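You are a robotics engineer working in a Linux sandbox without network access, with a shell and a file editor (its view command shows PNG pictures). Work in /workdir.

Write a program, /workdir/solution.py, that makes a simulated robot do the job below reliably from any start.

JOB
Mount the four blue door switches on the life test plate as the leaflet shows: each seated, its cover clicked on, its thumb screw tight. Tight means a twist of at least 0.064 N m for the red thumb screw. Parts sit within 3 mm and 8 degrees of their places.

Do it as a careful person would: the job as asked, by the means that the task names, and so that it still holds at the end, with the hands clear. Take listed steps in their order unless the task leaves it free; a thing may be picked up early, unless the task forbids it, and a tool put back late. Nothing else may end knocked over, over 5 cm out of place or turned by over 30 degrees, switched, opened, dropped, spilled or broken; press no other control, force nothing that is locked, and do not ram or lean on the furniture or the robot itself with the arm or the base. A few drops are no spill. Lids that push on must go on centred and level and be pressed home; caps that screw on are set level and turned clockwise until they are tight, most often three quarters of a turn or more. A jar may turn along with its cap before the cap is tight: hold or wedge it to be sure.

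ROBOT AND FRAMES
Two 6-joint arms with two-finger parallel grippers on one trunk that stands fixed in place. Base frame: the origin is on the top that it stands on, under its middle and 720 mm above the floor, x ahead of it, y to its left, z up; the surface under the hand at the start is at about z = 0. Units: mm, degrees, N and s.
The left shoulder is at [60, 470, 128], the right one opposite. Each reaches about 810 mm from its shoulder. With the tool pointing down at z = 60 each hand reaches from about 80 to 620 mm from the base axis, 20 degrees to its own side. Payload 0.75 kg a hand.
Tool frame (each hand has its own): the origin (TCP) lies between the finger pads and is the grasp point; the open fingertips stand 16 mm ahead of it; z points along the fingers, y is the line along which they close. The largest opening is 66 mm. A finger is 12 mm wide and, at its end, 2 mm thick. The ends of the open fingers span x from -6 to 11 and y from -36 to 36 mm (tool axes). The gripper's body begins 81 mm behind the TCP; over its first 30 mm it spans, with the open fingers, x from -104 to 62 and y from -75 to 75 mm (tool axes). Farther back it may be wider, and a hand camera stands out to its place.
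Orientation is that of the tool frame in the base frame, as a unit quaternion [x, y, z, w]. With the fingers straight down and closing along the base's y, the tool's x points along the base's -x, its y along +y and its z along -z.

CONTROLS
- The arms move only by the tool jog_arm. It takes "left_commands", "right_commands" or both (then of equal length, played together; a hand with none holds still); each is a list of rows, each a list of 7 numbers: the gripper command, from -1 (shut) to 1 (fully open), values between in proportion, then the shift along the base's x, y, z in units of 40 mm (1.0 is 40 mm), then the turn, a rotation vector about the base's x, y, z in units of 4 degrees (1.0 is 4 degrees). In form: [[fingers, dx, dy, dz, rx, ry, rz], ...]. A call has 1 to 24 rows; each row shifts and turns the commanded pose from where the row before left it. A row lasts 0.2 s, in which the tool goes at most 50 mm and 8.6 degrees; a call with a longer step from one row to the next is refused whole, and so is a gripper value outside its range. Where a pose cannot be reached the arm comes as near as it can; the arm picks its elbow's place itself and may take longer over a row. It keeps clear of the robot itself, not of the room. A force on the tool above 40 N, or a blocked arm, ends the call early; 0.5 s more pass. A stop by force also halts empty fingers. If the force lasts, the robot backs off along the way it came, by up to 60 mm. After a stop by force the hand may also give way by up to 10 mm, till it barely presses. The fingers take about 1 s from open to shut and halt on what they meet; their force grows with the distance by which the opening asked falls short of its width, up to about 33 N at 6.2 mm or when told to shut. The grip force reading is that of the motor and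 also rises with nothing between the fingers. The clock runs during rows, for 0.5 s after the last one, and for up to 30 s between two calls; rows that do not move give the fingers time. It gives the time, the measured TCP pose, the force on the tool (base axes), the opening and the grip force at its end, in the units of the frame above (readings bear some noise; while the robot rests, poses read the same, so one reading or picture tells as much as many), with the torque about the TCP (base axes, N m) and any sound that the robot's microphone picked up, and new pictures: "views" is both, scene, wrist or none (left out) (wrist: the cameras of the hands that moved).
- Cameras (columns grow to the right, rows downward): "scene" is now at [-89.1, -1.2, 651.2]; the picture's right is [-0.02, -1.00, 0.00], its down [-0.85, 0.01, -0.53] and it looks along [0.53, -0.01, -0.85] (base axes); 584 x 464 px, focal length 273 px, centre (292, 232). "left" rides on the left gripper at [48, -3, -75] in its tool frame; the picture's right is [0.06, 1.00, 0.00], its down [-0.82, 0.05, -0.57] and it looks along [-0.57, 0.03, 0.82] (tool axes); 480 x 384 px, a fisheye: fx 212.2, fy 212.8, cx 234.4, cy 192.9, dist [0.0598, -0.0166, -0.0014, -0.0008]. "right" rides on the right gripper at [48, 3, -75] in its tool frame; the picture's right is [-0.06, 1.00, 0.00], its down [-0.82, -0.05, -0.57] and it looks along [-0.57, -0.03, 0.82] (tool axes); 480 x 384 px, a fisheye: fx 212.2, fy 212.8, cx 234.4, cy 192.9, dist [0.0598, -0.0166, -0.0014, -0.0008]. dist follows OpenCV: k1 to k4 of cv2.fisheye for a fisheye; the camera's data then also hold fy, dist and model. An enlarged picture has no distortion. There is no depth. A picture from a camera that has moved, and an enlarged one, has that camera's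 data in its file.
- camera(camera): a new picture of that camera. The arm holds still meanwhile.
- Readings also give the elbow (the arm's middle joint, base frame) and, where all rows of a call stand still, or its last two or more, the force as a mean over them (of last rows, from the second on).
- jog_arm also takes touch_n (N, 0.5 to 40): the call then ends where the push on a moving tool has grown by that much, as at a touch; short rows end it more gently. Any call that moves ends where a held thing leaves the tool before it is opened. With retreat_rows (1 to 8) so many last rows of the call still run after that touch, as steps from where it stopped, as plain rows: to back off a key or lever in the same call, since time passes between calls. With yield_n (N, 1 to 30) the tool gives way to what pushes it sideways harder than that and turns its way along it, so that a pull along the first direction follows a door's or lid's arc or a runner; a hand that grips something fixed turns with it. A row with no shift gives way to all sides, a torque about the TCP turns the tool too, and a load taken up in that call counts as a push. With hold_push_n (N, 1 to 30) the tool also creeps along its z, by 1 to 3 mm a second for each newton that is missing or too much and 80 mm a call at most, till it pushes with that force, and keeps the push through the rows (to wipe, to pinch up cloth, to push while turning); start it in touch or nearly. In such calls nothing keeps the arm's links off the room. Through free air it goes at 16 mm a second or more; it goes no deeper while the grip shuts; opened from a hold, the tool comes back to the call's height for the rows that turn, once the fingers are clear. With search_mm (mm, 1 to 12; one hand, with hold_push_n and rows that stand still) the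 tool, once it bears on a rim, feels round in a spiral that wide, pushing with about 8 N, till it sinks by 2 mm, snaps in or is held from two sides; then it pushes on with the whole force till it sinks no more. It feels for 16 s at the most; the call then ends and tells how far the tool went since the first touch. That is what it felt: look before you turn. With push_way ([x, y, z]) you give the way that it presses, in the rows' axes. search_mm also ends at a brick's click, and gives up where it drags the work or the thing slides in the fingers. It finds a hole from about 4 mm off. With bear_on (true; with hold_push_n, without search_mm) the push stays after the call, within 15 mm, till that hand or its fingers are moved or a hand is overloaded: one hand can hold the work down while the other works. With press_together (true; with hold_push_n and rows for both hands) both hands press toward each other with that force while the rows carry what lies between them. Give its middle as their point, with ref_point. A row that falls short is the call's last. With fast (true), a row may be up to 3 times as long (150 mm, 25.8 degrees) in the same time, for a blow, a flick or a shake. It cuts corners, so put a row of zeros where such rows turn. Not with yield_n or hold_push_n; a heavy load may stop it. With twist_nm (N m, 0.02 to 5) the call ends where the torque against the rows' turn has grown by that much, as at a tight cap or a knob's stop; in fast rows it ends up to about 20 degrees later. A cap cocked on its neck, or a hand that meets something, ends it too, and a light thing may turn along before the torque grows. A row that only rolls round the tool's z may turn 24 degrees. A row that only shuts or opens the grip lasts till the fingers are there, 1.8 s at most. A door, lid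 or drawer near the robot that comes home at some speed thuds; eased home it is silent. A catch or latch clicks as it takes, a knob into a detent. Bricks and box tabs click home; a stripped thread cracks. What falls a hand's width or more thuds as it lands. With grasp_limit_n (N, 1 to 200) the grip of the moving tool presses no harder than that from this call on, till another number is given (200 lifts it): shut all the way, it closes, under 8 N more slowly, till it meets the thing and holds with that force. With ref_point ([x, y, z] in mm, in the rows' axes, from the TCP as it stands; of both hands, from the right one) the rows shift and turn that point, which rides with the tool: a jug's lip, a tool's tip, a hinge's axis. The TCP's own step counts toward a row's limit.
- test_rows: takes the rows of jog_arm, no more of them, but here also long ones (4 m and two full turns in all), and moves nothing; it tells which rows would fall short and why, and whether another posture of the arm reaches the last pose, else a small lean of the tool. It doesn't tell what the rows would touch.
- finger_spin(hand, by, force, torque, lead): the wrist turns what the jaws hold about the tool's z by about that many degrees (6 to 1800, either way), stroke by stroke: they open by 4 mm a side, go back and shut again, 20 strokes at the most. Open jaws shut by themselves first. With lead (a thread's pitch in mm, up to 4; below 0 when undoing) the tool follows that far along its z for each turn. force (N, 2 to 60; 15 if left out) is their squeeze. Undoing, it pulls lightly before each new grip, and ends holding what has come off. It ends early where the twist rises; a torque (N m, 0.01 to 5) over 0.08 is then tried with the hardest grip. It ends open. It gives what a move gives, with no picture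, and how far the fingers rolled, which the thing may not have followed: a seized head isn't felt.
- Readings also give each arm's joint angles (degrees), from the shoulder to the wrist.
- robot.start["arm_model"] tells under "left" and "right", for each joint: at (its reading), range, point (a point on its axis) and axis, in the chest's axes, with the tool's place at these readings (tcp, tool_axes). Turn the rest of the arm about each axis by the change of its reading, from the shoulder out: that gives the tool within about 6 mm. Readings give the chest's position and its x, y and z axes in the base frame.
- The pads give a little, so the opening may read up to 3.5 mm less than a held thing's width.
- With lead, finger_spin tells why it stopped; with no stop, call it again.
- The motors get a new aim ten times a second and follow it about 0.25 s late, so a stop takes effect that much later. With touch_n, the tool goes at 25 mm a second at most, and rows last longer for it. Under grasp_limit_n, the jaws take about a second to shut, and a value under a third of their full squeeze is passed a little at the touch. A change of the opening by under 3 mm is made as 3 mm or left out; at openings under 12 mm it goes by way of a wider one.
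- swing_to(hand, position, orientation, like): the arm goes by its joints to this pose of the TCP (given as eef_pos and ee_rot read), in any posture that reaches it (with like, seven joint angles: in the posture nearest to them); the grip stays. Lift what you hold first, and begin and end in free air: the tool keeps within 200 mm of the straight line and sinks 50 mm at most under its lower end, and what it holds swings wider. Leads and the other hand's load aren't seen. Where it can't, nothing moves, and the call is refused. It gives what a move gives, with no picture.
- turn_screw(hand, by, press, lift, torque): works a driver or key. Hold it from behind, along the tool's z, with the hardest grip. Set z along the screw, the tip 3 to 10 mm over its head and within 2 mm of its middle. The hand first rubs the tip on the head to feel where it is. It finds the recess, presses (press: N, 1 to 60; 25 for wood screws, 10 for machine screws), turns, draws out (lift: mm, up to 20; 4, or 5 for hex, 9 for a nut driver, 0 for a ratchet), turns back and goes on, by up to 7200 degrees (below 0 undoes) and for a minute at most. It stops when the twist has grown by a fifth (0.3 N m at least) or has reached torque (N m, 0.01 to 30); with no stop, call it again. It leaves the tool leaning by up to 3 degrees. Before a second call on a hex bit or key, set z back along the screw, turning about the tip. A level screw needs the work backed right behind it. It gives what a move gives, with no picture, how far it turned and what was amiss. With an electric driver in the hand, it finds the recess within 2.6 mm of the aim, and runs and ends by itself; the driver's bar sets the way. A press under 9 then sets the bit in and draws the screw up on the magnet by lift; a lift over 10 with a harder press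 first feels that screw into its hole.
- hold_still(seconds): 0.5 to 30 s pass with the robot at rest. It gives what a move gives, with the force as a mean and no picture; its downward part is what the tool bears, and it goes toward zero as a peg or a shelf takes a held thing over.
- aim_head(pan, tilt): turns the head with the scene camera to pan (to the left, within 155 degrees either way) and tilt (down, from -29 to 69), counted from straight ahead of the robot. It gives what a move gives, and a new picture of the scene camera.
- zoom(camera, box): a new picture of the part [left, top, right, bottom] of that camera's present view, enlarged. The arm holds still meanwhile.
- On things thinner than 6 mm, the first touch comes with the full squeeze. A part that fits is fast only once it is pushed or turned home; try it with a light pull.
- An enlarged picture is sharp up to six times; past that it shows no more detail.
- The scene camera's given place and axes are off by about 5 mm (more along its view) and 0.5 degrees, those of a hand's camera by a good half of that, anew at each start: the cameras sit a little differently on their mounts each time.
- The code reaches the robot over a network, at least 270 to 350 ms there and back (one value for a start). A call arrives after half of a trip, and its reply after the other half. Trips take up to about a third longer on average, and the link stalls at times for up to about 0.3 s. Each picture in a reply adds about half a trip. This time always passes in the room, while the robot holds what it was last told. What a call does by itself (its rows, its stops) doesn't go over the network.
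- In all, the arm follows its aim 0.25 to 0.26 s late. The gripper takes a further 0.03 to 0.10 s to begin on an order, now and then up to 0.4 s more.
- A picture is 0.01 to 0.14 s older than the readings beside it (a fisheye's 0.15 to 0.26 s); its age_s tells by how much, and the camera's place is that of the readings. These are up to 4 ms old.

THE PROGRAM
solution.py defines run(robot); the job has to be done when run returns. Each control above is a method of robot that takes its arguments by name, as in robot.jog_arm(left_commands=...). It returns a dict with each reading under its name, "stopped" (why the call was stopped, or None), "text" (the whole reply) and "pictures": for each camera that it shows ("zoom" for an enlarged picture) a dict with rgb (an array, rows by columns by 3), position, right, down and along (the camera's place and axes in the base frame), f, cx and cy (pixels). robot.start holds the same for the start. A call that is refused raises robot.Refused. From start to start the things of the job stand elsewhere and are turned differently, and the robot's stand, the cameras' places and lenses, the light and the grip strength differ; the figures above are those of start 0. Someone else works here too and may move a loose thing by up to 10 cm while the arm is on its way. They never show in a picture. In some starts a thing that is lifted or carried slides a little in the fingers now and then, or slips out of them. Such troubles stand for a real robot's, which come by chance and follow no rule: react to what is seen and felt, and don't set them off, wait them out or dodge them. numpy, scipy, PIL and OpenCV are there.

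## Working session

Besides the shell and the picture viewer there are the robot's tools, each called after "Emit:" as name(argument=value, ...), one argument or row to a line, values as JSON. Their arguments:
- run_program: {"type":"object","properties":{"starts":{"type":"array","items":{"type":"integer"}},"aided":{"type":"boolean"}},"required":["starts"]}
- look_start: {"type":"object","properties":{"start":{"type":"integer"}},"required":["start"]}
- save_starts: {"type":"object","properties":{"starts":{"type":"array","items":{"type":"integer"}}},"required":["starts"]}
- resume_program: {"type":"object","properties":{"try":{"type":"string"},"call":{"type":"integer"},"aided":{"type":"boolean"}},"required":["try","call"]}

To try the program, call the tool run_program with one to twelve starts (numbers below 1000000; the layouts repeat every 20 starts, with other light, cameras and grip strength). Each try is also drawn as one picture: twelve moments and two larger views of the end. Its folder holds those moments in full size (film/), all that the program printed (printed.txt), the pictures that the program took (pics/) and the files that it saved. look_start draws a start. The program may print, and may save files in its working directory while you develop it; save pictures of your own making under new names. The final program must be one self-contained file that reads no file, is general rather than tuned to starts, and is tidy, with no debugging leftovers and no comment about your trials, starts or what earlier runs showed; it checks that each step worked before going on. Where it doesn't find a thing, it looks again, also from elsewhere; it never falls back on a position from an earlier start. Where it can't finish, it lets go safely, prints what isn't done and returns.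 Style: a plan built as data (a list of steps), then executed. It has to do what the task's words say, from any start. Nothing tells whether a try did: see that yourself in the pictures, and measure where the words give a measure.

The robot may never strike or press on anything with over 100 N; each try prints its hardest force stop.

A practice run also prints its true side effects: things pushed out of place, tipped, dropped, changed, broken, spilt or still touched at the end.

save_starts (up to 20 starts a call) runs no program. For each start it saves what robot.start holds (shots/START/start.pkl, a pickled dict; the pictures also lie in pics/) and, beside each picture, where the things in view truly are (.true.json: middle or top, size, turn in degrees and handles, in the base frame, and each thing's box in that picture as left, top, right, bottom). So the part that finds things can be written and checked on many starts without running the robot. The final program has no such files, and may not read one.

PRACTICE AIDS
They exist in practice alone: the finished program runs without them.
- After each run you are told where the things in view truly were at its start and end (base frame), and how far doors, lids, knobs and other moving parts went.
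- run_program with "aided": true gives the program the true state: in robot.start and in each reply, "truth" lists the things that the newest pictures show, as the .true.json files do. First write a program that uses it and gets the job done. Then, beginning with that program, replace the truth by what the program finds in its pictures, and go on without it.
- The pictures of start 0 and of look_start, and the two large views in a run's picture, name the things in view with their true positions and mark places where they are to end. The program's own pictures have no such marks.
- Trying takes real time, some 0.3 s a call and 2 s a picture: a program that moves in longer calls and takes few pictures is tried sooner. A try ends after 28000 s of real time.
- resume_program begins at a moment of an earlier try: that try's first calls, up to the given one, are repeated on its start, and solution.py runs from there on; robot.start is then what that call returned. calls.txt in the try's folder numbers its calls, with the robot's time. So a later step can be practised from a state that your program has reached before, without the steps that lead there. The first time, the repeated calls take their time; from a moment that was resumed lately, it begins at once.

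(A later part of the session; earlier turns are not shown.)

```bash
cd /workdir; ls; wc -l src/*.py; cat build.sh mk.sh; cat src/a_geometry.py src/b_body.py
```

```text
build.sh
dev
mk.sh
mont.py
pics
runs
safe_solution.py
shots
snap
solution.py
src
start0
   84 src/a_geometry.py
  124 src/b_body.py
  147 src/c_models.py
  256 src/d_vision.py
  241 src/e_arm.py
  266 src/f_survey.py
  279 src/g_plan.py
  428 src/h_job.py
 1825 total
#!/bin/bash
# the self-contained program
d=/workdir/snap/build_$(date +%H%M%S); mkdir -p $d; cp /workdir/src/*.py $d/
cat /workdir/src/[a-y]_*.py > /workdir/solution.py
python3 -c "import ast,sys; ast.parse(open('/workdir/solution.py').read())" && wc -l /workdir/solution.py
#!/bin/bash
# usage: mk.sh 'extra args for dev_run'   - snapshot the sources and write a development solution.py
d=/workdir/snap/$(date +%H%M%S); mkdir -p $d; cp /workdir/src/*.py $d/
cat > /workdir/solution.py <<EOT
import os, sys
os.environ['SRC']='$d'; os.environ['OMP_NUM_THREADS']=os.environ['OPENBLAS_NUM_THREADS']='1'
sys.path.insert(0,'/workdir/dev')
import hooks
def run(robot): hooks.dev_run(robot,$1)
EOT
import itertools
from collections import Counter
from collections.abc import Callable
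from dataclasses import dataclass, replace
from functools import cache, cached_property, partial

import cv2
import numpy as np
from numpy.linalg import inv, norm
from scipy.optimize import least_squares
from scipy.spatial import ConvexHull
from scipy.spatial.transform import Rotation

cv2.setNumThreads(1)


# ---------------------------------------------------------------- geometry (mm, degrees)

UP = np.array([0.0, 0.0, 1.0])


def rot(vector):
    """Rotation matrix of a rotation vector."""
    return cv2.Rodrigues(np.radians(np.asarray(vector, float)))[0]


def rotvec(matrix):
    return Rotation.from_matrix(matrix[:3, :3]).as_rotvec(degrees=True)


def pose(rotation=np.eye(3), position=(0, 0, 0)):
    matrix = np.eye(4)
    matrix[:3, :3], matrix[:3, 3] = rotation, position
    return matrix


def shift(x=0.0, y=0.0, z=0.0):
    return pose(position=(x, y, z))


def turn(x=0.0, y=0.0, z=0.0):
    return pose(rot((x, y, z)))


def twist(values):
    """The pose given by a shift and a rotation vector."""
    return pose(rot(values[3:]), values[:3])


def apply(frame, points):
    return np.asarray(points, float) @ frame[:3, :3].T + frame[:3, 3]


def unit(vectors):
    return vectors / np.maximum(norm(vectors, axis=-1, keepdims=True), 1e-9)


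def angle_between(a, b):
    return np.degrees(np.arccos(np.clip(unit(np.asarray(a, float)) @ unit(np.asarray(b, float)), -1, 1)))


def least_turn(a, b):
    """The smallest rotation that takes direction a to direction b."""
    return rot(unit(np.cross(a, b)) * angle_between(a, b))


def turned_about(frame, rotation, point):
    """The frame after a rotation about a point."""
    return shift(*point) @ pose(rotation) @ shift(*-np.asarray(point)) @ frame


def gap(a, b):
    """Distance and angle between two poses."""
    return norm(a[:3, 3] - b[:3, 3]), norm(rotvec(a[:3, :3] @ b[:3, :3].T))


def close(frames, other, distance, angle):
    """Which of the poses lie within a distance and an angle of another."""
    cosine = ((frames[..., :3, :3] * other[:3, :3]).sum((-1, -2)) - 1) / 2
    return (norm(frames[..., :3, 3] - other[:3, 3], axis=-1) < distance) & (cosine > np.cos(np.radians(angle)))


def blend(a, b, share):
    return pose(rot(rotvec(b[:3, :3] @ a[:3, :3].T) * share) @ a[:3, :3], a[:3, 3] + (b[:3, 3] - a[:3, 3]) * share)


# ---------------------------------------------------------------- solid models

ANY, BLUE, RED, GREEN, DARK, GREY, STEEL, MIRROR = range(8)   # what a surface looks like


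def box(x0, x1, y0, y1, z0, z1):
    return np.array(list(itertools.product((x0, x1), (y0, y1), (z0, z1))), float)


def arc(x, y, radius, start=0, span=360, count=24):
    angles = np.radians(start + np.linspace(0, span, count, endpoint=span < 360))
    return np.c_[x + radius * np.cos(angles), y + radius * np.sin(angles)]


def at_height(outline, z):
    return np.c_[outline, np.full(len(outline), z)]


def prism(outline, z0, z1):
    return np.vstack([at_height(outline, z0), at_height(outline, z1)])


def lathe(x, y, *profile, count=24):
    """Corners of a round solid about a vertical axis; the profile lists (radius, z)."""
    return np.vstack([at_height(arc(x, y, radius, count=count), z) for radius, z in profile])


class Body:
    """A thing made of convex solids, (corners, stuff) each, with rings that mark its holes (anticlockwise from outside)."""

    def __init__(self, solids, rings=(), spacing=1.5):
        self.solids = [corners for corners, _ in solids]
        self.stuff = [stuff for _, stuff in solids]
        self.corners = np.vstack([*self.solids, *rings])
        self.planes, self.balls, edges, first = [], [], [], 0
        for corners in self.solids:
            hull = ConvexHull(corners)
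            self.planes.append(np.unique(hull.equations.round(5), axis=0))
            middle = (corners.min(0) + corners.max(0)) / 2
            self.balls.append((middle, norm(corners - middle, axis=1).max()))
            for face, (triangle, others) in enumerate(zip(hull.simplices, hull.neighbors)):
                for k, other in enumerate(others):
                    normals = hull.equations[[face, other], :3]
                    if face < other and normals[0] @ normals[1] < 0.9999:
                        edges.append((*(first + np.delete(triangle, k)), normals, False))
            first += len(corners)
        for ring in rings:
            outward = unit(np.cross(ring[1] - ring[0], ring[2] - ring[1]))
            edges += [(first + k, first + (k + 1) % len(ring), np.array([outward, outward]), True) for k in range(len(ring))]
            first += len(ring)
        samples = []
        for i, j, normals, is_ring in edges:
            length = norm(self.corners[j] - self.corners[i])
            count = max(1, round(length / spacing))
            samples += [(i, j, (k + 0.5) / count, length / count, normals, is_ring) for k in range(count)]
        self.i, self.j, self.share, self.length, self.normals, self.is_ring = map(np.array, zip(*samples))
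        run = self.corners[self.j] - self.corners[self.i]
        self.points, self.tangents = self.corners[self.i] + run * self.share[:, None], unit(run)
        self.sharp = self.is_ring | ((self.normals[:, 0] * self.normals[:, 1]).sum(1) < 0.85)
        self.low, self.high = self.corners.min(0), self.corners.max(0)
        self.middle, self.bounds = (self.low + self.high) / 2, box(*np.c_[self.low, self.high].ravel())

    def cast(self, origin, rays):
        """Range, stuff and surface normal of what each unit ray meets first."""
        ranges, stuff, normals = np.full(len(rays), np.inf), np.full(len(rays), ANY), np.zeros((len(rays), 3))
        for planes, (middle, radius), material in zip(self.planes, self.balls, self.stuff):
            offset = middle - origin
            near = np.flatnonzero(offset @ offset - (rays @ offset) ** 2 <= radius ** 2)
            if not len(near):
                continue
            slope = rays[near] @ planes[:, :3].T
            slope[np.abs(slope) < 1e-9] = 1e-9
            reach = -(planes[:, :3] @ origin + planes[:, 3]) / slope
            entries = np.where(slope < 0, reach, -np.inf)
            entry = entries.max(1)
            hit = (entry < np.where(slope > 0, reach, np.inf).min(1)) & (entry > 0) & (entry < ranges[near])
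            near = near[hit]
            ranges[near], stuff[near], normals[near] = entry[hit], material, planes[entries[hit].argmax(1), :3]
        return ranges, stuff, normals

    def distance(self, points, most=30.0):
        """How far each point lies outside, up to most; below zero inside."""
        distances = np.zeros(len(points)) + most
        near = np.flatnonzero((np.abs(points - self.middle) - (self.high - self.low) / 2).max(1) < most)
        for planes in self.planes if len(near) else ():
            distances[near] = np.minimum(distances[near], (points[near] @ planes[:, :3].T + planes[:, 3]).max(1))
        return distances

    def outline(self, eye, screens=()):
        """Edge samples that an eye sees past the screens, (body, pose) each, and the stuff on their two sides."""
        sight = self.points - eye
        facing = np.einsum("nkd,nd->nk", self.normals, sight) < 0
        index = np.flatnonzero(np.where(self.sharp, facing.any(1), facing[:, 0] != facing[:, 1]))
        ranges, rays = norm(sight[index], axis=1), unit(sight[index])
        across = np.cross(rays, self.tangents[index])
        keep = self.cast(eye, rays)[0] > ranges - np.where(self.is_ring[index], 5.5, 0.4)
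        keep &= (norm(across, axis=1) > 0.3) & (range_to(screens, eye, rays) > ranges)
        index, across = index[keep], unit(across[keep])
        sides = np.vstack([sight[index] - 0.3 * across, sight[index] + 0.3 * across])
        ranges, stuff, normals = (v.reshape(2, len(index), *v.shape[1:]) for v in self.cast(eye, unit(sides)))
        creased = ((normals[0] * normals[1]).sum(1) < 0.85) & (stuff[0] != MIRROR) & (stuff[0] != DARK)
        stepped = np.abs(np.minimum(ranges[0], 1e4) - np.minimum(ranges[1], 1e4)) > 2.5
        keep = self.is_ring[index] | (stuff[0] != stuff[1]) | ((stuff[0] != ANY) & (creased | stepped))
        stuff[:, self.is_ring[index]] = ANY
        return index[keep], across[keep], stuff[:, keep]


def range_to(things, eye, rays):
    """How far each unit ray gets from an eye among the things, (body, pose) each."""
    ranges = [body.cast(apply(inv(frame), eye), rays @ frame[:3, :3])[0] for body, frame in things]
    return np.min([np.full(len(rays), np.inf), *ranges], axis=0)


def distance_to(things, points, most=30.0):
    """How far each point lies from the nearest of the things, up to most."""
    flat = np.reshape(points, (-1, 3))
    return np.min([body.distance(apply(inv(frame), flat), most) for body, frame in things], axis=0).reshape(np.shape(points)[:-1])


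def near(things, point, reach):
    """Those of the things that come within reach of a point."""
    return [thing for thing in things if distance_to([thing], point, reach) < reach]
```

```bash
cd /workdir; cat src/c_models.py
```

```text
# ---------------------------------------------------------------- the things of the job
# A switch, a cover and a station have their origin under the plunger and x toward the screw hole.
# A screw has its origin at the tip and z toward the head. Fixtures have theirs on the bench.

HOLE = 27.5     # from the plunger to the screw hole
STATIONS = {"RR": -78, "RL": -26, "FR": 26, "FL": 78}   # along the plate's y
X, Y, Z = np.eye(3)


@dataclass
class Pinch:
    """Two opposite faces by which a part can be held."""
    centre: tuple
    axis: np.ndarray
    width: float
    depth: float    # how far the fingertips should reach past the centre,
    least: float    # and how far they must


@dataclass(eq=False)
class Kind:
    """One of the three kinds of parts."""
    name: str
    body: Body
    colour: int
    leans: dict         # turns from upright in which it may rest, and how unlikely and unhandy each is
    tips: tuple         # turns from which it falls into the first of those by itself
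    pinches: list       # it is mounted by the first
    home: np.ndarray    # its pose at a station
    most_tilt: float    # of the hand that mounts it
    blind: tuple        # the side from which a camera sees little of it, and what it costs to hold it so
    sure: float         # the quality of a fit from close by that needs no second thought,
    plausible: float    # and the least that is believed
    spins: tuple = (0,)     # turns about its z that leave it the same

    def resting(self, lean, step=15):
        """Its poses on the bench with its middle over the origin, at every step of a full turn."""
        frame = pose(rot(lean)) @ shift(*-self.body.middle)
        return np.array([shift(z=-self.lowest(frame)) @ turn(z=yaw) @ frame for yaw in range(0, 360, step)])

    @cached_property
    def tumbled(self):
        """Poses with its middle at the origin, turned every which way."""
        turns = Rotation.random(1200 if len(self.spins) == 1 else 300, random_state=0).as_matrix()
        return np.array([pose(rotation) for rotation in turns]) @ shift(*-self.body.middle)

    def lowest(self, frame):
        return apply(frame, self.body.corners)[:, 2].min()

    def alike(self, frame):
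        """All the poses that look the same as this one."""
        if len(self.spins) > 1:
            frame = frame @ turn(z=np.degrees(np.arctan2(frame[2, 1], frame[2, 0])))
        return np.array([frame @ turn(z=spin) for spin in self.spins])


@dataclass(eq=False)
class Part:
    kind: Kind
    frame: np.ndarray
    laid: tuple = ()    # the poses in which it has been laid down

    @property
    def middle(self):
        return apply(self.frame, self.kind.body.middle)

    def overlaps(self, other, eye):
        """Whether it shows to an eye largely in the same place as another part."""
        rays = unit(apply(self.frame, self.kind.body.points[::4]) - eye)
        return np.isfinite(range_to([(other.kind.body, other.frame)], eye, rays)).mean() > 0.3


def make_switch():
    tab = np.vstack([[[-8.25, -8.5], [-8.25, 8.5]], arc(27.3, 0, 8.5, -90, 180, 11)])
    return Body([(box(-6.8, 5.35, -6.65, 6.65, 0, 23.8), BLUE),
                 (box(5.35, 8.7, -6.65, 6.65, 8.2, 23.8), BLUE),
                 (box(8.7, 16.4, -6.65, 6.65, 5.8, 23.8), BLUE),
                 (prism(tab, 23.8, 26), MIRROR),
                 (box(-7.25, 13.4, -7.15, 7.15, 26, 27), BLUE),
                 (lathe(0, 0, (2.7, 27), (2.7, 38.1), count=16), DARK)],
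                [at_height(arc(HOLE, 0, 3.45, count=14), 26)])


def make_cover():
    rear = np.vstack([arc(-6.4, 6.5, 4.5, 90, 90, 6), arc(-6.4, -6.5, 4.5, 180, 90, 6), [[14, -11], [14, 11]]])
    front = np.vstack([[[14, -11], [14, 11]], arc(27.25, 0, 11, -90, 180, 13)])
    hollow = np.vstack([[[-7.5, 7.4], [-7.5, -7.4]], arc(27.3, 0, 7.4, -90, 180, 9)])
    underside = [at_height(hollow, 0), at_height(arc(0, 0, 4.9, count=14), 3.9), at_height(arc(27.4, 0, 3.5, count=12), 2.8)]
    return Body([(prism(rear, 0, 5.45), GREY),
                 (prism(front, 0, 7.1), GREY),
                 (lathe(0, 0, (9.3, 5.45), (10.7, 9.4), (5.2, 14.7)), GREY),
                 (lathe(0, 0, (5, 14.7), (5, 18.5), count=20), GREY)],
                [at_height(arc(27.4, 0, 5, count=18), 7.1), *(ring[::-1] for ring in underside)])


def make_screw():
    return Body([(lathe(0, 0, (1.8, 0), (1.8, 10.5), count=12), STEEL),
                 (lathe(0, 0, (7, 10.5), (7, 12.2)), STEEL),
                 (lathe(0, 0, (4.5, 12.2), (4.5, 24.6), count=16), STEEL),
                 (lathe(0, 0, (9.1, 24.6), (9.95, 25.4), (9.95, 35.8), (9.1, 36.6), count=32), RED)])


def make_plate():
    solids, rings = [(box(-33.6, 53, -111.2, 111.2, 0, 11.7), STEEL)], []
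    solids += [(lathe(x, y, (4.1, 11.7), (4.1, 15.9), count=12), DARK) for x in (-25.1, 44.8) for y in (-103, 103)]
    for y in STATIONS.values():
        loops = [at_height([[x0, y - w], [x1, y - w], [x1, y + w], [x0, y + w]], z) for x0, x1, w, z in (
            (-11.7, 20.75, 11.9, 11.7), (-11.7, 20.75, 11.9, 27.8), (-8.8, 18.6, 8.65, 27.8),
            (-7.3, 17.1, 7.15, 26.3), (-7.3, 17.1, 7.15, 11.7))]
        solids += [(np.vstack([loop[[k, (k + 1) % 4]] for loop in loops]), GREEN) for k in range(4)]
        solids += [(box(5.9, 17.1, y - 7.15, y + 7.15, 11.7, 19.7), GREEN),
                   (lathe(HOLE, y, (5.15, 11.7), (5.15, 38.2), count=16), MIRROR)]
        rings.append(at_height(arc(HOLE, y, 3.25, count=12), 38.2))
    return Body(solids, rings, spacing=2)


def make_fingers(opening):
    """The ends of both fingers, in the tool frame."""
    wedge = np.vstack([box(-1.7, 8.4, 0, 1.6, 16, 16), box(-16.2, 15.7, 3.95, 20.5, -24, -24)])[::2] + [0, opening / 2, 0]
    return Body([(wedge * [1, side, 1], DARK) for side in (1, -1)])


SWITCH = Kind("switch", make_switch(), BLUE,
              leans={(0, 29, 0): 0, (0, 0, 0): 0.01, (85, 0, 0): 0.05, (-85, 0, 0): 0.05, (0, 159, 0): 0.12}, tips=((0, 70, 0),),
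              pinches=[Pinch((6, 0, 24.9), Y, 17, 7.7, 2.5), Pinch((13.8, 0, 24.9), X, 44.1, 7, 4)],
              home=shift(0.2, 0, 14.3), most_tilt=21, blind=((0.47, 0, 0.88), 8), sure=0.68, plausible=0.35)
COVER = Kind("cover", make_cover(), GREY,
             leans={(0, 0, 0): 0, (90, 0, 0): 0.04, (-90, 0, 0): 0.04, (0, 161, 0): 0.04},
             tips=((35, 0, 0), (-35, 0, 0), (0, 62, 0)),
             pinches=[Pinch((9, 0, 5), Y, 22, 3.8, 1), Pinch((13.7, 0, 3.6), X, 49.2, 6, 2)],
             home=shift(0.2, 0, 37.8), most_tilt=11, blind=(Z, 0), sure=0.7, plausible=0.45)
SCREW = Kind("screw", make_screw(), RED,
             leans={(0, -90, 0): 0, (0, 180, 0): 0.05}, tips=((0, -120, 0),),
             pinches=[Pinch((0, 0, 30.6), Y, 20, 5, 1.5), Pinch((0, 0, 18.3), Z, 36.6, 5, 3)],
             home=shift(HOLE + 0.3, 0, 37.5), most_tilt=61, blind=(Z, 50), sure=0.6, plausible=0.33, spins=tuple(range(0, 360, 15)))
KINDS = (SWITCH, COVER, SCREW)

PLATE = make_plate()
HOLDER = Body([(box(-16, 16, -80, 80, 0, 16), DARK)], spacing=3)
CARRIER = Body([(box(-25, 25, -88, 88, 0, 16), DARK)], spacing=3)
LEAFLET = Body([(np.vstack([box(0, 153, -210, 210, 0, 0), box(153, 153, -210, 210, 265, 265)]), STEEL)], spacing=10)
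POLE = Body([(lathe(0, 0, (53, 0), (53, 8)), DARK), (box(-32, 30, -37, 37, 0, 70), DARK),
             (np.vstack([lathe(0, 0, (20, 60)), lathe(-70, 0, (20, 360))]), DARK)], spacing=10)
FLOOR = (Body([(box(-500, 1000, -1000, 1000, -100, 0), ANY)], spacing=500), np.eye(4))
ARM_BASE = Body([(lathe(0, 0, (110, 0), (110, 20)), DARK), (lathe(0, 0, (75, 0), (75, 150)), DARK)], spacing=10)
```

```bash
cd /workdir; cat src/d_vision.py
```

```text
# ---------------------------------------------------------------- pictures and pose fitting

def ramp(values, low, high):
    return np.clip((values - low) / (high - low), 0, 1)


def camera_pose(data):
    axes = np.array([data["right"], data["down"], data["along"]], float).T
    return pose(Rotation.from_matrix(axes).as_matrix(), data["position"])


class Picture:
    """An undistorted picture; frame is the camera's pose in the space in which things are located."""

    def __init__(self, rgb, f, centre, frame, bright=None):
        self.rgb, self.f, self.centre, self.frame = np.asarray(rgb, np.uint8), f, centre, frame
        self.size = np.array(self.rgb.shape[1::-1])
        self.bright = bright or max(np.percentile(self.rgb[::4, ::4].max(2), 80), 60)
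        self._blurred = {}

    @classmethod
    def of(cls, data, frame=None):
        return cls(data["rgb"], data["f"], np.array([data["cx"], data["cy"]]) - 0.5, camera_pose(data) if frame is None else frame)

    def around(self, points, margin):
        """The part of the picture that shows these points, with a margin in mm."""
        pixels, margin = self.project(points), margin * self.scale(np.mean(points, 0))
        low = np.clip(pixels.min(0) - margin, 0, self.size - 24).astype(int)
        high = np.clip(pixels.max(0) + margin, low + 24, self.size).astype(int)
        return Picture(self.rgb[low[1]:high[1], low[0]:high[0]], self.f, self.centre - low, self.frame, self.bright)

    def within(self, frame):
        """The same picture, for locating things in that frame."""
        return Picture(self.rgb, self.f, self.centre, inv(frame) @ self.frame, self.bright)

    def halved(self):
        rgb = cv2.resize(self.rgb, None, fx=0.5, fy=0.5, interpolation=cv2.INTER_AREA)
        return Picture(rgb, self.f / 2, (self.centre - 0.5) / 2, self.frame, self.bright)

    @cached_property
    def stuff(self):
        """How much each pixel looks like each kind of stuff."""
        smooth = self.blurred(0.8)
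        red, green, blue = np.moveaxis(np.log(smooth + 6), 2, 0)
        stuff = np.ones((8, *red.shape), np.float32)
        glaring = ramp(blue - green, 0.16, 0.24) * ramp(blue - 2 * green + red, 0.08, 0.16) * ramp(smooth[..., 2] / self.bright, 0.6, 0.8)
        stuff[BLUE] = np.maximum(ramp(blue - green, 0.33, 0.5) * ramp(blue - red, 0.4, 0.6), glaring)
        stuff[RED] = ramp(red - green, 0.45, 0.8)
        stuff[GREEN] = ramp(green - np.maximum(red, blue), 0.08, 0.24)
        plain = 1 - stuff[BLUE:DARK].max(0)
        stuff[DARK] = plain * ramp(smooth.max(2) / self.bright, 0.65, 0.4)
        stuff[GREY] = plain * ramp(blue - red, 0.45, 0.25)
        stuff[[STEEL, MIRROR]] = 0.3 + 0.7 * plain
        return stuff

    @cached_property
    def shade(self):
        """How bright each pixel is, compared with the bare bench around it."""
        brightness, plain = self.blurred(1.0).mean(2), self.stuff[GREY] > 0.5
        usual = np.median(brightness[plain]) if plain.any() else self.bright
        bench = cv2.medianBlur(np.where(plain & (brightness > 0.6 * usual), brightness, usual).astype(np.uint8), 61)
        return brightness / np.maximum(bench, 1)

    def differs(self, earlier):
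        """How clearly each pixel has changed since an earlier picture from the same place."""
        change = np.log((self.blurred(1.0) + 12) / (earlier.blurred(1.0) + 12))
        return ramp(np.abs(change - np.median(change, axis=(0, 1))).max(2), 0.12, 0.25)

    def covered(self, things):
        """The pixels in which these things, (body, pose) each, should show."""
        mask = np.zeros(self.rgb.shape[:2], np.uint8)
        for body, frame in things:
            for corners in body.solids:
                if apply(inv(self.frame) @ frame, corners)[:, 2].min() > 10:
                    cv2.fillConvexPoly(mask, cv2.convexHull(self.project(apply(frame, corners)).round().astype(np.int32)), 1)
        return cv2.dilate(mask, np.ones((5, 5))) > 0

    def blurred(self, sigma):
        sigma = round(2 ** (round(2 * np.log2(sigma)) / 2), 2)
        if sigma not in self._blurred:
            self._blurred[sigma] = cv2.GaussianBlur(self.rgb.astype(np.float32), (0, 0), sigma)
        return self._blurred[sigma]

    def project(self, points):
        local = apply(inv(self.frame), points)
        return local[..., :2] / np.maximum(local[..., 2:], 1) * self.f + self.centre

    def holds(self, pixels, margin=3):
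        return ((pixels >= margin) & (pixels < self.size - margin)).all(-1)

    def rays(self, pixels):
        return unit(np.insert((np.asarray(pixels) - self.centre) / self.f, 2, 1, axis=-1)) @ self.frame[:3, :3].T

    def on_level(self, pixel, z):
        """The point at height z that shows at a pixel."""
        ray = self.rays(pixel)
        return self.frame[:3, 3] + ray * (z - self.frame[2, 3]) / ray[2]

    def scale(self, point):
        """Pixels per mm at a point."""
        return self.f / max(apply(inv(self.frame), point)[2], 1)


def lookup(image, pixels):
    pixels = pixels.astype(np.float32)
    return cv2.remap(image, pixels[..., 0], pixels[..., 1], cv2.INTER_LINEAR, borderMode=cv2.BORDER_REPLICATE)


class Trace:
    """The edges of a body that a picture should show, and where it does show them."""

    def __init__(self, picture, body, frame, screens=()):
        eye = apply(inv(frame), picture.frame[:3, 3])
        index, across, stuff = body.outline(eye, [(other, inv(frame) @ place) for other, place in screens])
        keep = picture.holds(picture.project(apply(frame, body.points[index])))
        self.picture, self.body = picture, body
        self.index, self.across, self.stuff = index[keep], across[keep], stuff[:, keep]
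        self.points = body.points[self.index]
        plain = (self.stuff[0] == self.stuff[1]) & (self.stuff[0] != ANY)
        self.weight = body.length[self.index] * np.where(plain, 0.5, 1.0)
        self.scale = picture.scale(apply(frame, body.middle))
        self.lay(frame)

    def lay(self, frame):
        def project(points):
            return self.picture.project(apply(frame, points))
        self.pixels = project(self.points)
        self.tangent = unit(project(self.points + 0.1 * self.body.tangents[self.index]) - self.pixels)
        self.normal = self.tangent[:, ::-1] * [-1, 1]
        self.normal *= np.sign(((project(self.points + 0.1 * self.across) - self.pixels) * self.normal).sum(1))[:, None]

    def match(self, frame, spread):
        """Seek each edge along its normal; spread (pixels) is how far off it is likely to be."""
        self.lay(frame)
        step = max(0.7, spread / 4)
        offsets = np.arange(-13, 14) * step
        line = self.pixels[:, None] + self.normal[:, None] * offsets[:, None]
        image = self.picture.blurred(max(0.7, 0.6 * step))
        aside = self.tangent[:, None] * max(1.5, step, 0.35 * self.scale)
        colour = sum(lookup(image, line + k * aside) for k in (-1, 0, 1)) / 3
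        contrast = np.zeros(line.shape[:2])
        contrast[:, 1:-1] = norm(colour[:, 2:] - colour[:, :-2], axis=2)
        relative = contrast / (norm(colour, axis=2) + 40)
        score = np.maximum(relative - 0.008, 0) / (relative + 0.03)
        reach = int(np.clip(round(2.2 / step), 2, 3))
        for material in np.unique(self.stuff[self.stuff != ANY]):
            likeness = lookup(self.picture.stuff[material], line)
            for side, roll in ((0, reach), (1, -reach)):
                shown = np.roll(likeness, roll, 1)
                own, other = self.stuff[side] == material, self.stuff[1 - side] == material
                score[own] *= 0.1 + 0.9 * shown[own]
                if material in (BLUE, RED, GREEN):
                    score[other & ~own] *= 1 - 0.85 * shown[other & ~own]
        score *= (contrast >= np.roll(contrast, 1, 1)) & (contrast > np.roll(contrast, -1, 1))
        score[:, :reach] = score[:, -reach:] = 0
        odds = (score * np.exp(-0.5 * (offsets / (1.5 * spread)) ** 2)) ** 2
        best = odds.argmax(1).clip(1, len(offsets) - 2)
        rows = np.arange(len(best))
        before, peak, after = (contrast[rows, best + k] for k in (-1, 0, 1))
        self.offset = offsets[best] + step * np.clip(0.5 * (after - before) / (2 * peak - before - after + 1e-6), -1, 1)
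        self.target = self.pixels + self.normal * self.offset[:, None]
        self.strength = score[rows, best]
        self.trust = self.weight * self.strength * (odds[rows, best] / (odds.sum(1) + 1e-9)) ** 2

    def equations(self, frame, pivot):
        """Each edge's miss in pixels, and its change with a shift and a turn about the pivot."""
        camera = self.picture.frame
        world = apply(frame, self.points)
        local = apply(inv(camera), world)
        flat = local[:, :2] / local[:, 2:]
        miss = ((self.target - flat * self.picture.f - self.picture.centre) * self.normal).sum(1)
        slope = np.c_[self.normal, -(self.normal * flat).sum(1)] * (self.picture.f / local[:, 2:]) @ camera[:3, :3].T
        return miss, np.c_[slope, np.radians(np.cross(world - pivot, slope))]

    @property
    def tolerance(self):
        return max(0.8, 0.22 * self.scale)


@dataclass
class Fit:
    frame: np.ndarray
    quality: float = 0.0    # share of the expected edges that were found in place; less where few are in view


def fit(picture, body, guess, spread=3.0, sigma=(10, 10, 10, 10, 10, 10), screens=()):
    """Refine a body's pose on a picture's edges.

    spread is how far off the guess may look (mm); sigma weighs the pull toward the guess (mm and degrees).
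    """
    frame, stiffness = guess, np.diag(1 / np.square(sigma))
    trace = Trace(picture, body, frame, screens)
    spreads = np.geomspace(max(spread * trace.scale, 2.0), 1.5 * trace.tolerance, 4 + int(min(spread, 4)))
    for k, pixels in enumerate(spreads):
        if k in (2, len(spreads) - 1):
            trace = Trace(picture, body, frame, screens)
        if len(trace.index) < 10:
            return Fit(guess)
        trace.match(frame, pixels)
        for width in (1.5 * pixels, pixels, 0.7 * pixels):
            pivot = apply(frame, body.middle)
            miss, slope = trace.equations(frame, pivot)
            weight = trace.trust / (1 + (miss / width) ** 2) ** 2 / (3 * width ** 2)
            drift = np.r_[apply(guess, body.middle) - pivot, rotvec(guess[:3, :3] @ frame[:3, :3].T)]
            step = np.linalg.solve(slope.T @ (slope * weight[:, None]) + stiffness, slope.T @ (miss * weight) + stiffness @ drift)
            frame = shift(*step[:3]) @ turned_about(frame, rot(step[3:]), pivot)
    miss = trace.equations(frame, pivot)[0]
    found = ramp(trace.strength, 0.1, 0.45) * np.exp(-0.5 * (miss / trace.tolerance) ** 2)
    return Fit(frame, found @ trace.weight / max(trace.weight.sum(), 150))


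def search(picture, body, frames, radius, screens=(), keep=4):
    """Slide each of the poses across the picture by up to radius (mm); the best, as (score, pixel shift, pose)."""
    scale = picture.scale(apply(frames[0], body.middle))
    shrink = min(1.0, 1.3 / scale)
    image = cv2.resize(picture.blurred(max(0.7, 0.4 / shrink)), None, fx=shrink, fy=shrink, interpolation=cv2.INTER_AREA)
    level = norm(image, axis=2) + 40
    dx, dy = (cv2.Sobel(image, cv2.CV_32F, *order) / 4 / level[..., None] for order in ((1, 0), (0, 1)))
    whole = np.sqrt((dx ** 2 + dy ** 2).sum(2)) + 1e-6
    layers = []
    for heading in np.arange(8) * np.pi / 8:
        along = norm(dx * np.cos(heading) + dy * np.sin(heading), axis=2)
        layers.append(cv2.dilate(((along / whole) ** 4 * ramp(whole, 0.015, 0.09)).astype(np.float32), np.ones((3, 3))))
    layers += [cv2.resize(layer, image.shape[1::-1], interpolation=cv2.INTER_AREA) for layer in picture.stuff]
    reach = int(radius * scale * shrink) + 1
    layers = np.pad(np.array(layers), ((0, 0), (reach, reach), (reach, reach)), constant_values=0.2)
    windows = np.lib.stride_tricks.sliding_window_view(layers, (2 * reach + 1, 2 * reach + 1), axis=(1, 2))

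    def votes(layer, pixels, weight):
        u, v = np.clip(np.rint((pixels + 0.5) * shrink - 0.5).astype(int), 0, np.array(image.shape[1::-1]) - 1).T
        return np.tensordot(weight.astype(np.float32), windows[layer, v, u], 1)

    found = []
    for frame in frames:
        trace = Trace(picture, body, frame, screens)
        if len(trace.index) < 10:
            continue
        heading = np.rint(np.arctan2(trace.normal[:, 1], trace.normal[:, 0]) * 8 / np.pi).astype(int) % 8
        score = votes(heading, trace.pixels, trace.weight)
        for side, sign in ((0, -1), (1, 1)):
            border = (trace.stuff[side] != trace.stuff[1 - side]) & np.isin(trace.stuff[side], (BLUE, RED, GREEN))
            inward = sign * trace.normal[border] * max(scale, 1.5)
            for way in (1, -1) if border.any() else ():
                score += way * votes(8 + trace.stuff[side][border], trace.pixels[border] + way * inward, trace.weight[border])
        score /= trace.weight.sum() ** 0.75
        v, u = np.unravel_index(score.argmax(), score.shape)
        found.append((score[v, u], (np.array([u, v]) - reach) / shrink, frame))
    return sorted(found, key=lambda item: -item[0])[:keep]


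def slid_level(picture, body, frame, pixels):
    """The pose moved at its own height so that it shows shifted by so many pixels."""
    middle = apply(frame, body.middle)
    return shift(*(picture.on_level(picture.project(middle) + pixels, middle[2]) - middle)) @ frame
```

```bash
cd /workdir; cat src/e_arm.py
```

```text
# ---------------------------------------------------------------- the arms

UPPER_ARM, FOREARM, HAND, ELBOW_BEND = 305.94, 300.0, 199.7, 11.31
SAG = np.array([0, 0.215, 0.17, 0.95, 0.62, 0])             # how far a joint sags, degrees for each N m of weight
FRICTION = np.array([0.29, 0.145, 0.25, 0.12, 0.12, 0.27])  # how far it trails its aim, degrees
LOAD_FRICTION = np.array([0, 0.093, 0.093, 0.2, 0.2, 0])    # and how much farther for each N m
ERROR_SPREAD = np.array([1.5, 0.8, 0.8, 3, 2, 2.5, 6, 6, 6, 0.7, 0.7, 0.7, 0.5, 0.5, 0.5, 0.3, 0.3, 0.3])
STOPS = np.array([76.7, *[np.inf] * 5])     # farther in, the arm would meet the trunk
BENCH_MIDDLE = np.array([280.0, 50, 0])
DOWN = turn(y=180)


class Trouble(Exception):
    """A step did not work out; the scene has to be looked at anew."""


class Tight(Trouble):
    """A turn of the wrist met more twist than it was allowed to."""


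class Linkage:
    """Kinematics of one arm."""

    def __init__(self, side):
        self.sign = 1 if side == "right" else -1
        self.shoulder = np.array([60.0, -470 * self.sign, 128])

    def links(self, joints):
        """The frames at the shoulder, the elbow, the wrist and the tool."""
        a, b, c, d, e, f = joints
        shoulder = shift(*self.shoulder) @ turn(z=self.sign * a)
        elbow = shoulder @ turn(y=b + ELBOW_BEND) @ shift(z=UPPER_ARM) @ turn(y=c - ELBOW_BEND)
        wrist = elbow @ shift(z=FOREARM) @ turn(z=self.sign * d) @ turn(y=e)
        return shoulder, elbow, wrist, wrist @ turn(z=self.sign * f) @ shift(z=HAND)

    def tool(self, joints):
        return self.links(joints)[3]

    def solve(self, tools):
        """Joint angles for a tool pose, or for an array of them."""
        x, y, z = np.moveaxis(tools[..., :3, 3] - HAND * tools[..., :3, 2] - self.shoulder, -1, 0)
        heading, out = np.arctan2(y, x), np.hypot(x, y)
        bend = np.arccos(np.clip((out ** 2 + z ** 2 - UPPER_ARM ** 2 - FOREARM ** 2) / (2 * UPPER_ARM * FOREARM), -1, 1))
        lean = np.arctan2(out, z) - np.arctan2(FOREARM * np.sin(bend), UPPER_ARM + FOREARM * np.cos(bend))
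        cos_h, sin_h, cos_p, sin_p = np.cos(heading), np.sin(heading), np.cos(lean + bend), np.sin(lean + bend)
        forearm = np.stack([cos_h * cos_p, sin_h * cos_p, -sin_p, -sin_h, cos_h, 0 * x, cos_h * sin_p, sin_h * sin_p, cos_p], -1)
        rest = forearm.reshape(*np.shape(x), 3, 3) @ tools[..., :3, :3]
        angles = [self.sign * heading, lean, bend, self.sign * np.arctan2(rest[..., 1, 2], rest[..., 0, 2]),
                  np.arccos(np.clip(rest[..., 2, 2], -1, 1)), self.sign * np.arctan2(rest[..., 2, 1], -rest[..., 2, 0])]
        return np.degrees(np.stack(angles, -1)) + [0, -ELBOW_BEND, ELBOW_BEND, 0, 0, 0]

    def jacobian(self, joints, point):
        """Shift of a point that rides with the tool (mm) and turn of the tool (degrees), per degree of each joint."""
        shoulder, elbow, wrist, _ = self.links(joints)
        hinges = ((shoulder, 2, self.sign), (shoulder, 1, 1), (elbow, 1, 1), (elbow, 2, self.sign), (wrist, 1, 1), (wrist, 2, self.sign))
        axes = np.array([sign * frame[:3, axis] for frame, axis, sign in hinges])
        levers = np.array([point - frame[:3, 3] for frame, _, _ in hinges])
        return np.c_[np.radians(np.cross(axes, levers)), axes].T

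    def lag(self, joints):
        """How far the motors must aim ahead of the joints against the arm's weight, and against friction."""
        shoulder, elbow, wrist, tool = (frame[:3, 3] for frame in self.links(joints))
        torque = np.zeros(6)
        for weight, point, count in ((5.9, (shoulder + elbow) / 2, 2), (6.9, (elbow + wrist) / 2, 4), (6.4, 0.58 * wrist + 0.42 * tool, 6)):
            torque[:count] -= weight * np.degrees(self.jacobian(joints, point)[2, :count]) / 1000
        return -SAG * torque, FRICTION + LOAD_FRICTION * np.abs(torque)


class Arm:
    """One arm, moved by its joints. Poses are true ones: the readings corrected by what the hand camera has shown."""

    def __init__(self, robot, side):
        self.robot, self.side, self.linkage = robot, side, Linkage(side)
        self.lens, self.snaps, self.grip, self.holding = robot.start["pictures"][side], 0, 1.0, False
        self.take(robot.start)
        self.aim = self.read
        self.stated_mount = inv(self.linkage.tool(self.read)) @ camera_pose(self.lens)
        self.measured_mount = self.stated_mount
        self.sightings = []
        self.adopt(np.zeros(18))

    def take(self, reply):
        self.reply = reply
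        rotation = Rotation.from_quat(reply[self.side + "_ee_rot"]).as_matrix()
        self.read = self.linkage.solve(pose(rotation, reply[self.side + "_eef_pos"]))
        self.opening = reply[self.side + "_opening"]
        self.snaps += any(line.startswith("heard") and "snap" in line for line in reply.get("text", "").splitlines())
        held, self.holding = self.holding, self.grip < -0.9 and self.opening > 5
        if held and self.grip < -0.9 and not self.holding:
            raise Trouble(f"the part slipped out of the {self.side} hand")

    def adopt(self, errors):
        """Take these as the errors of the joints' readings, of the arm's stand and of its camera's mount."""
        self.errors, self.offsets = errors, errors[:6]
        self.base = shift(*BENCH_MIDDLE) @ twist(errors[6:12]) @ shift(*-BENCH_MIDDLE)
        self.mount = twist(errors[12:]) @ self.measured_mount

    def calibrate(self, seen, known):
        """Refit the errors with one more sighting of a fixture whose pose is known."""
        self.sightings.append((self.read, inv(self.pose @ self.mount) @ seen @ inv(known)))

        def misses(errors):
            self.adopt(errors)
            rows = [errors / ERROR_SPREAD]
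            for read, view in self.sightings:
                tool = self.tool(read)
                error, spot = tool @ self.mount @ view, apply(tool, (0, 0, 50))
                rows.append(np.r_[(apply(error, spot) - spot) / 0.4, rotvec(error) / 0.2])
            return np.concatenate(rows)

        self.adopt(least_squares(misses, self.errors, method="lm", x_scale=ERROR_SPREAD, xtol=1e-4, ftol=1e-4).x)

    def tool(self, read):
        return self.base @ self.linkage.tool(read + self.offsets)

    def solve(self, tools):
        """The readings at which the tool has these poses."""
        return self.linkage.solve(inv(self.base) @ tools) - self.offsets

    @property
    def pose(self):
        return self.tool(self.read)

    @property
    def fingers(self):
        return make_fingers(self.opening), self.pose

    def between(self, start, end, mm=36.0, degrees=7.5):
        """Joint angles at even steps from start to end, each short enough for a row."""
        count = 1
        while True:
            steps = [start + (end - start) * k / count for k in range(count + 1)]
            tools = [self.linkage.tool(step) for step in steps]
            excess = max(np.max(np.array(gap(a, b)) / (mm, degrees)) for a, b in zip(tools, tools[1:]))
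            if excess <= 1 and np.abs(end - start).max() < 1.5 * degrees * count:
                return steps[1:]
            count = max(count + 1, int(count * excess))

    def rows(self, aims):
        tools = [self.linkage.tool(aim) for aim in [self.aim, *aims]]
        shifts = np.diff(np.round([tool[:3, 3] for tool in tools], 1), axis=0)    # the robot rounds shifts to 0.1 mm
        return [[self.grip, *(step / 40).tolist(), *(rotvec(b[:3, :3] @ a[:3, :3].T) / 4).tolist()]
                for step, a, b in zip(shifts, tools, tools[1:])]

    def play(self, aims, **options):
        """Send the motors through these aims, a row each."""
        for first in range(0, len(aims), 24):
            batch = aims[first:first + 24]
            self.take(self.robot.jog_arm(**{self.side + "_commands": self.rows(batch)}, **options))
            self.aim = batch[-1]
            if self.reply["stopped"] or "out of reach" in self.reply["text"]:
                reason = self.reply["stopped"] or "out of reach"
                self.anchor()
                raise (Tight if "torque" in reason else Trouble)(f"the {self.side} arm was held up ({reason})")

    def anchor(self, aim=None):
        """Give the motors their aim outright, as rows add up small errors; without one they stop pushing."""
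        self.aim = self.aim_for(self.read, 0) if aim is None else aim
        tool = self.linkage.tool(self.aim)
        self.take(self.robot.swing_to(hand=self.side, position=tool[:3, 3].round(1).tolist(),
                                      orientation=Rotation.from_matrix(tool[:3, :3]).as_quat().tolist(),
                                      like=list(self.reply[self.side + "_joint angles"])))

    def aim_for(self, wanted, way):
        """Where the motors must aim for the joints to come to rest at wanted, turning that way (-1 to 1)."""
        sag, friction = self.linkage.lag(wanted)
        return np.minimum(wanted + sag + way * friction, STOPS)

    def travel(self, postures):
        """Go through postures in free air, with a short halt at each."""
        aims, start = [self.aim], self.read
        for wanted in postures:
            aims += self.between(aims[-1], self.aim_for(wanted, np.clip((wanted - start) / 0.2, -1, 1)))
            aims.append(aims[-1])
            start = wanted
        self.play(aims[1:-1])
        self.anchor(self.aim)

    def glide(self, goal, mm=5.0):
        """Go to a near pose in a straight line, taking up the joints' friction at once."""
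        distance, angle = gap(self.pose, goal)
        count = int(max(distance / mm, angle / (0.6 * mm))) + 1
        path = self.solve(np.array([blend(self.pose, goal, k / count) for k in range(count + 1)]))
        way = np.clip((path[-1] - path[0]) / 0.2, -1, 1)
        aims = [self.aim_for(wanted, way * (1 if k else 0.8)) for k, wanted in enumerate(path)]
        self.play(self.between(self.aim, aims[0]) + aims[1:])

    def settle(self, goal, point, within=0.8, height=1.5, tries=6):
        """Glide to a pose till a point of the tool frame lies that near to its place, sideways and in height."""
        for _ in range(tries):
            self.glide(goal)
            miss = apply(self.pose, point) - apply(goal, point)
            if norm(miss[:2]) < within and abs(miss[2]) < height:
                break

    def set_opening(self, opening):
        self.grip = float(np.clip(opening / 33 - 1, -1, 1))
        self.play([self.aim])

    def push_down(self, force, rows, **options):
        """Press straight down with a force while so many rows stand still."""
        commands = {self.side + "_commands": [[self.grip, 0, 0, 0, 0, 0, 0]] * rows}
        self.take(self.robot.jog_arm(**commands, hold_push_n=force, push_way=[0, 0, -1], **options))
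        self.anchor()

    @property
    def rolled(self):
        """How far the wrist is turned clockwise, as the hand sees it."""
        return self.linkage.sign * self.read[5]

    def roll(self, angle, step, **options):
        """Turn the wrist to this angle, by so many degrees a row."""
        change = self.linkage.sign * angle - self.aim[5]
        self.play([self.aim + np.eye(6)[5] * part for part in np.linspace(0, change, int(abs(change) / step) + 2)[1:]], **options)

    def look(self, points, least=30):
        """An enlarged picture of the hand camera that takes in these points."""
        local = apply(inv(self.pose @ self.mount), points)
        local[:, 2] = np.maximum(local[:, 2], 0.4 * norm(local, axis=1))
        matrix = np.array([[self.lens["f"], 0, self.lens["cx"]], [0, self.lens["fy"], self.lens["cy"]], [0, 0, 1]])
        pixels = cv2.fisheye.distortPoints((local[:, :2] / local[:, 2:])[None], matrix, np.array(self.lens["dist"], float))[0]
        half = np.clip(np.ptp(pixels, axis=0).max() / 2, least, 130)
        middle = np.clip((pixels.min(0) + pixels.max(0)) / 2, half + 20, np.array(self.lens["rgb"].shape[1::-1]) - half - 20)
        data = self.robot.zoom(camera=self.side, box=np.r_[middle - half, middle + half].round().astype(int).tolist())["pictures"]["zoom"]
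        self.read = self.linkage.solve(camera_pose(data) @ inv(self.stated_mount))
        return Picture.of(data, self.pose @ self.mount)

    def measure_mount(self):
        """Find where the camera truly sits by the fingertips in its picture."""
        fingers, frame = self.fingers
        picture = self.look(apply(frame, box(-5, 15, -48, 48, -15, 25)))
        _, pixels, _ = search(picture, fingers, [frame], 10)[0]
        middle = apply(frame, fingers.middle)
        guess = shift(*picture.frame[:3, :2] @ pixels / picture.scale(middle)) @ frame
        found = fit(picture, fingers, guess, sigma=(5, 5, 5, 0.15, 0.15, 0.15))
        if found.quality > 0.4:
            self.measured_mount = inv(found.frame) @ picture.frame
            self.adopt(self.errors)
        return found.quality
```

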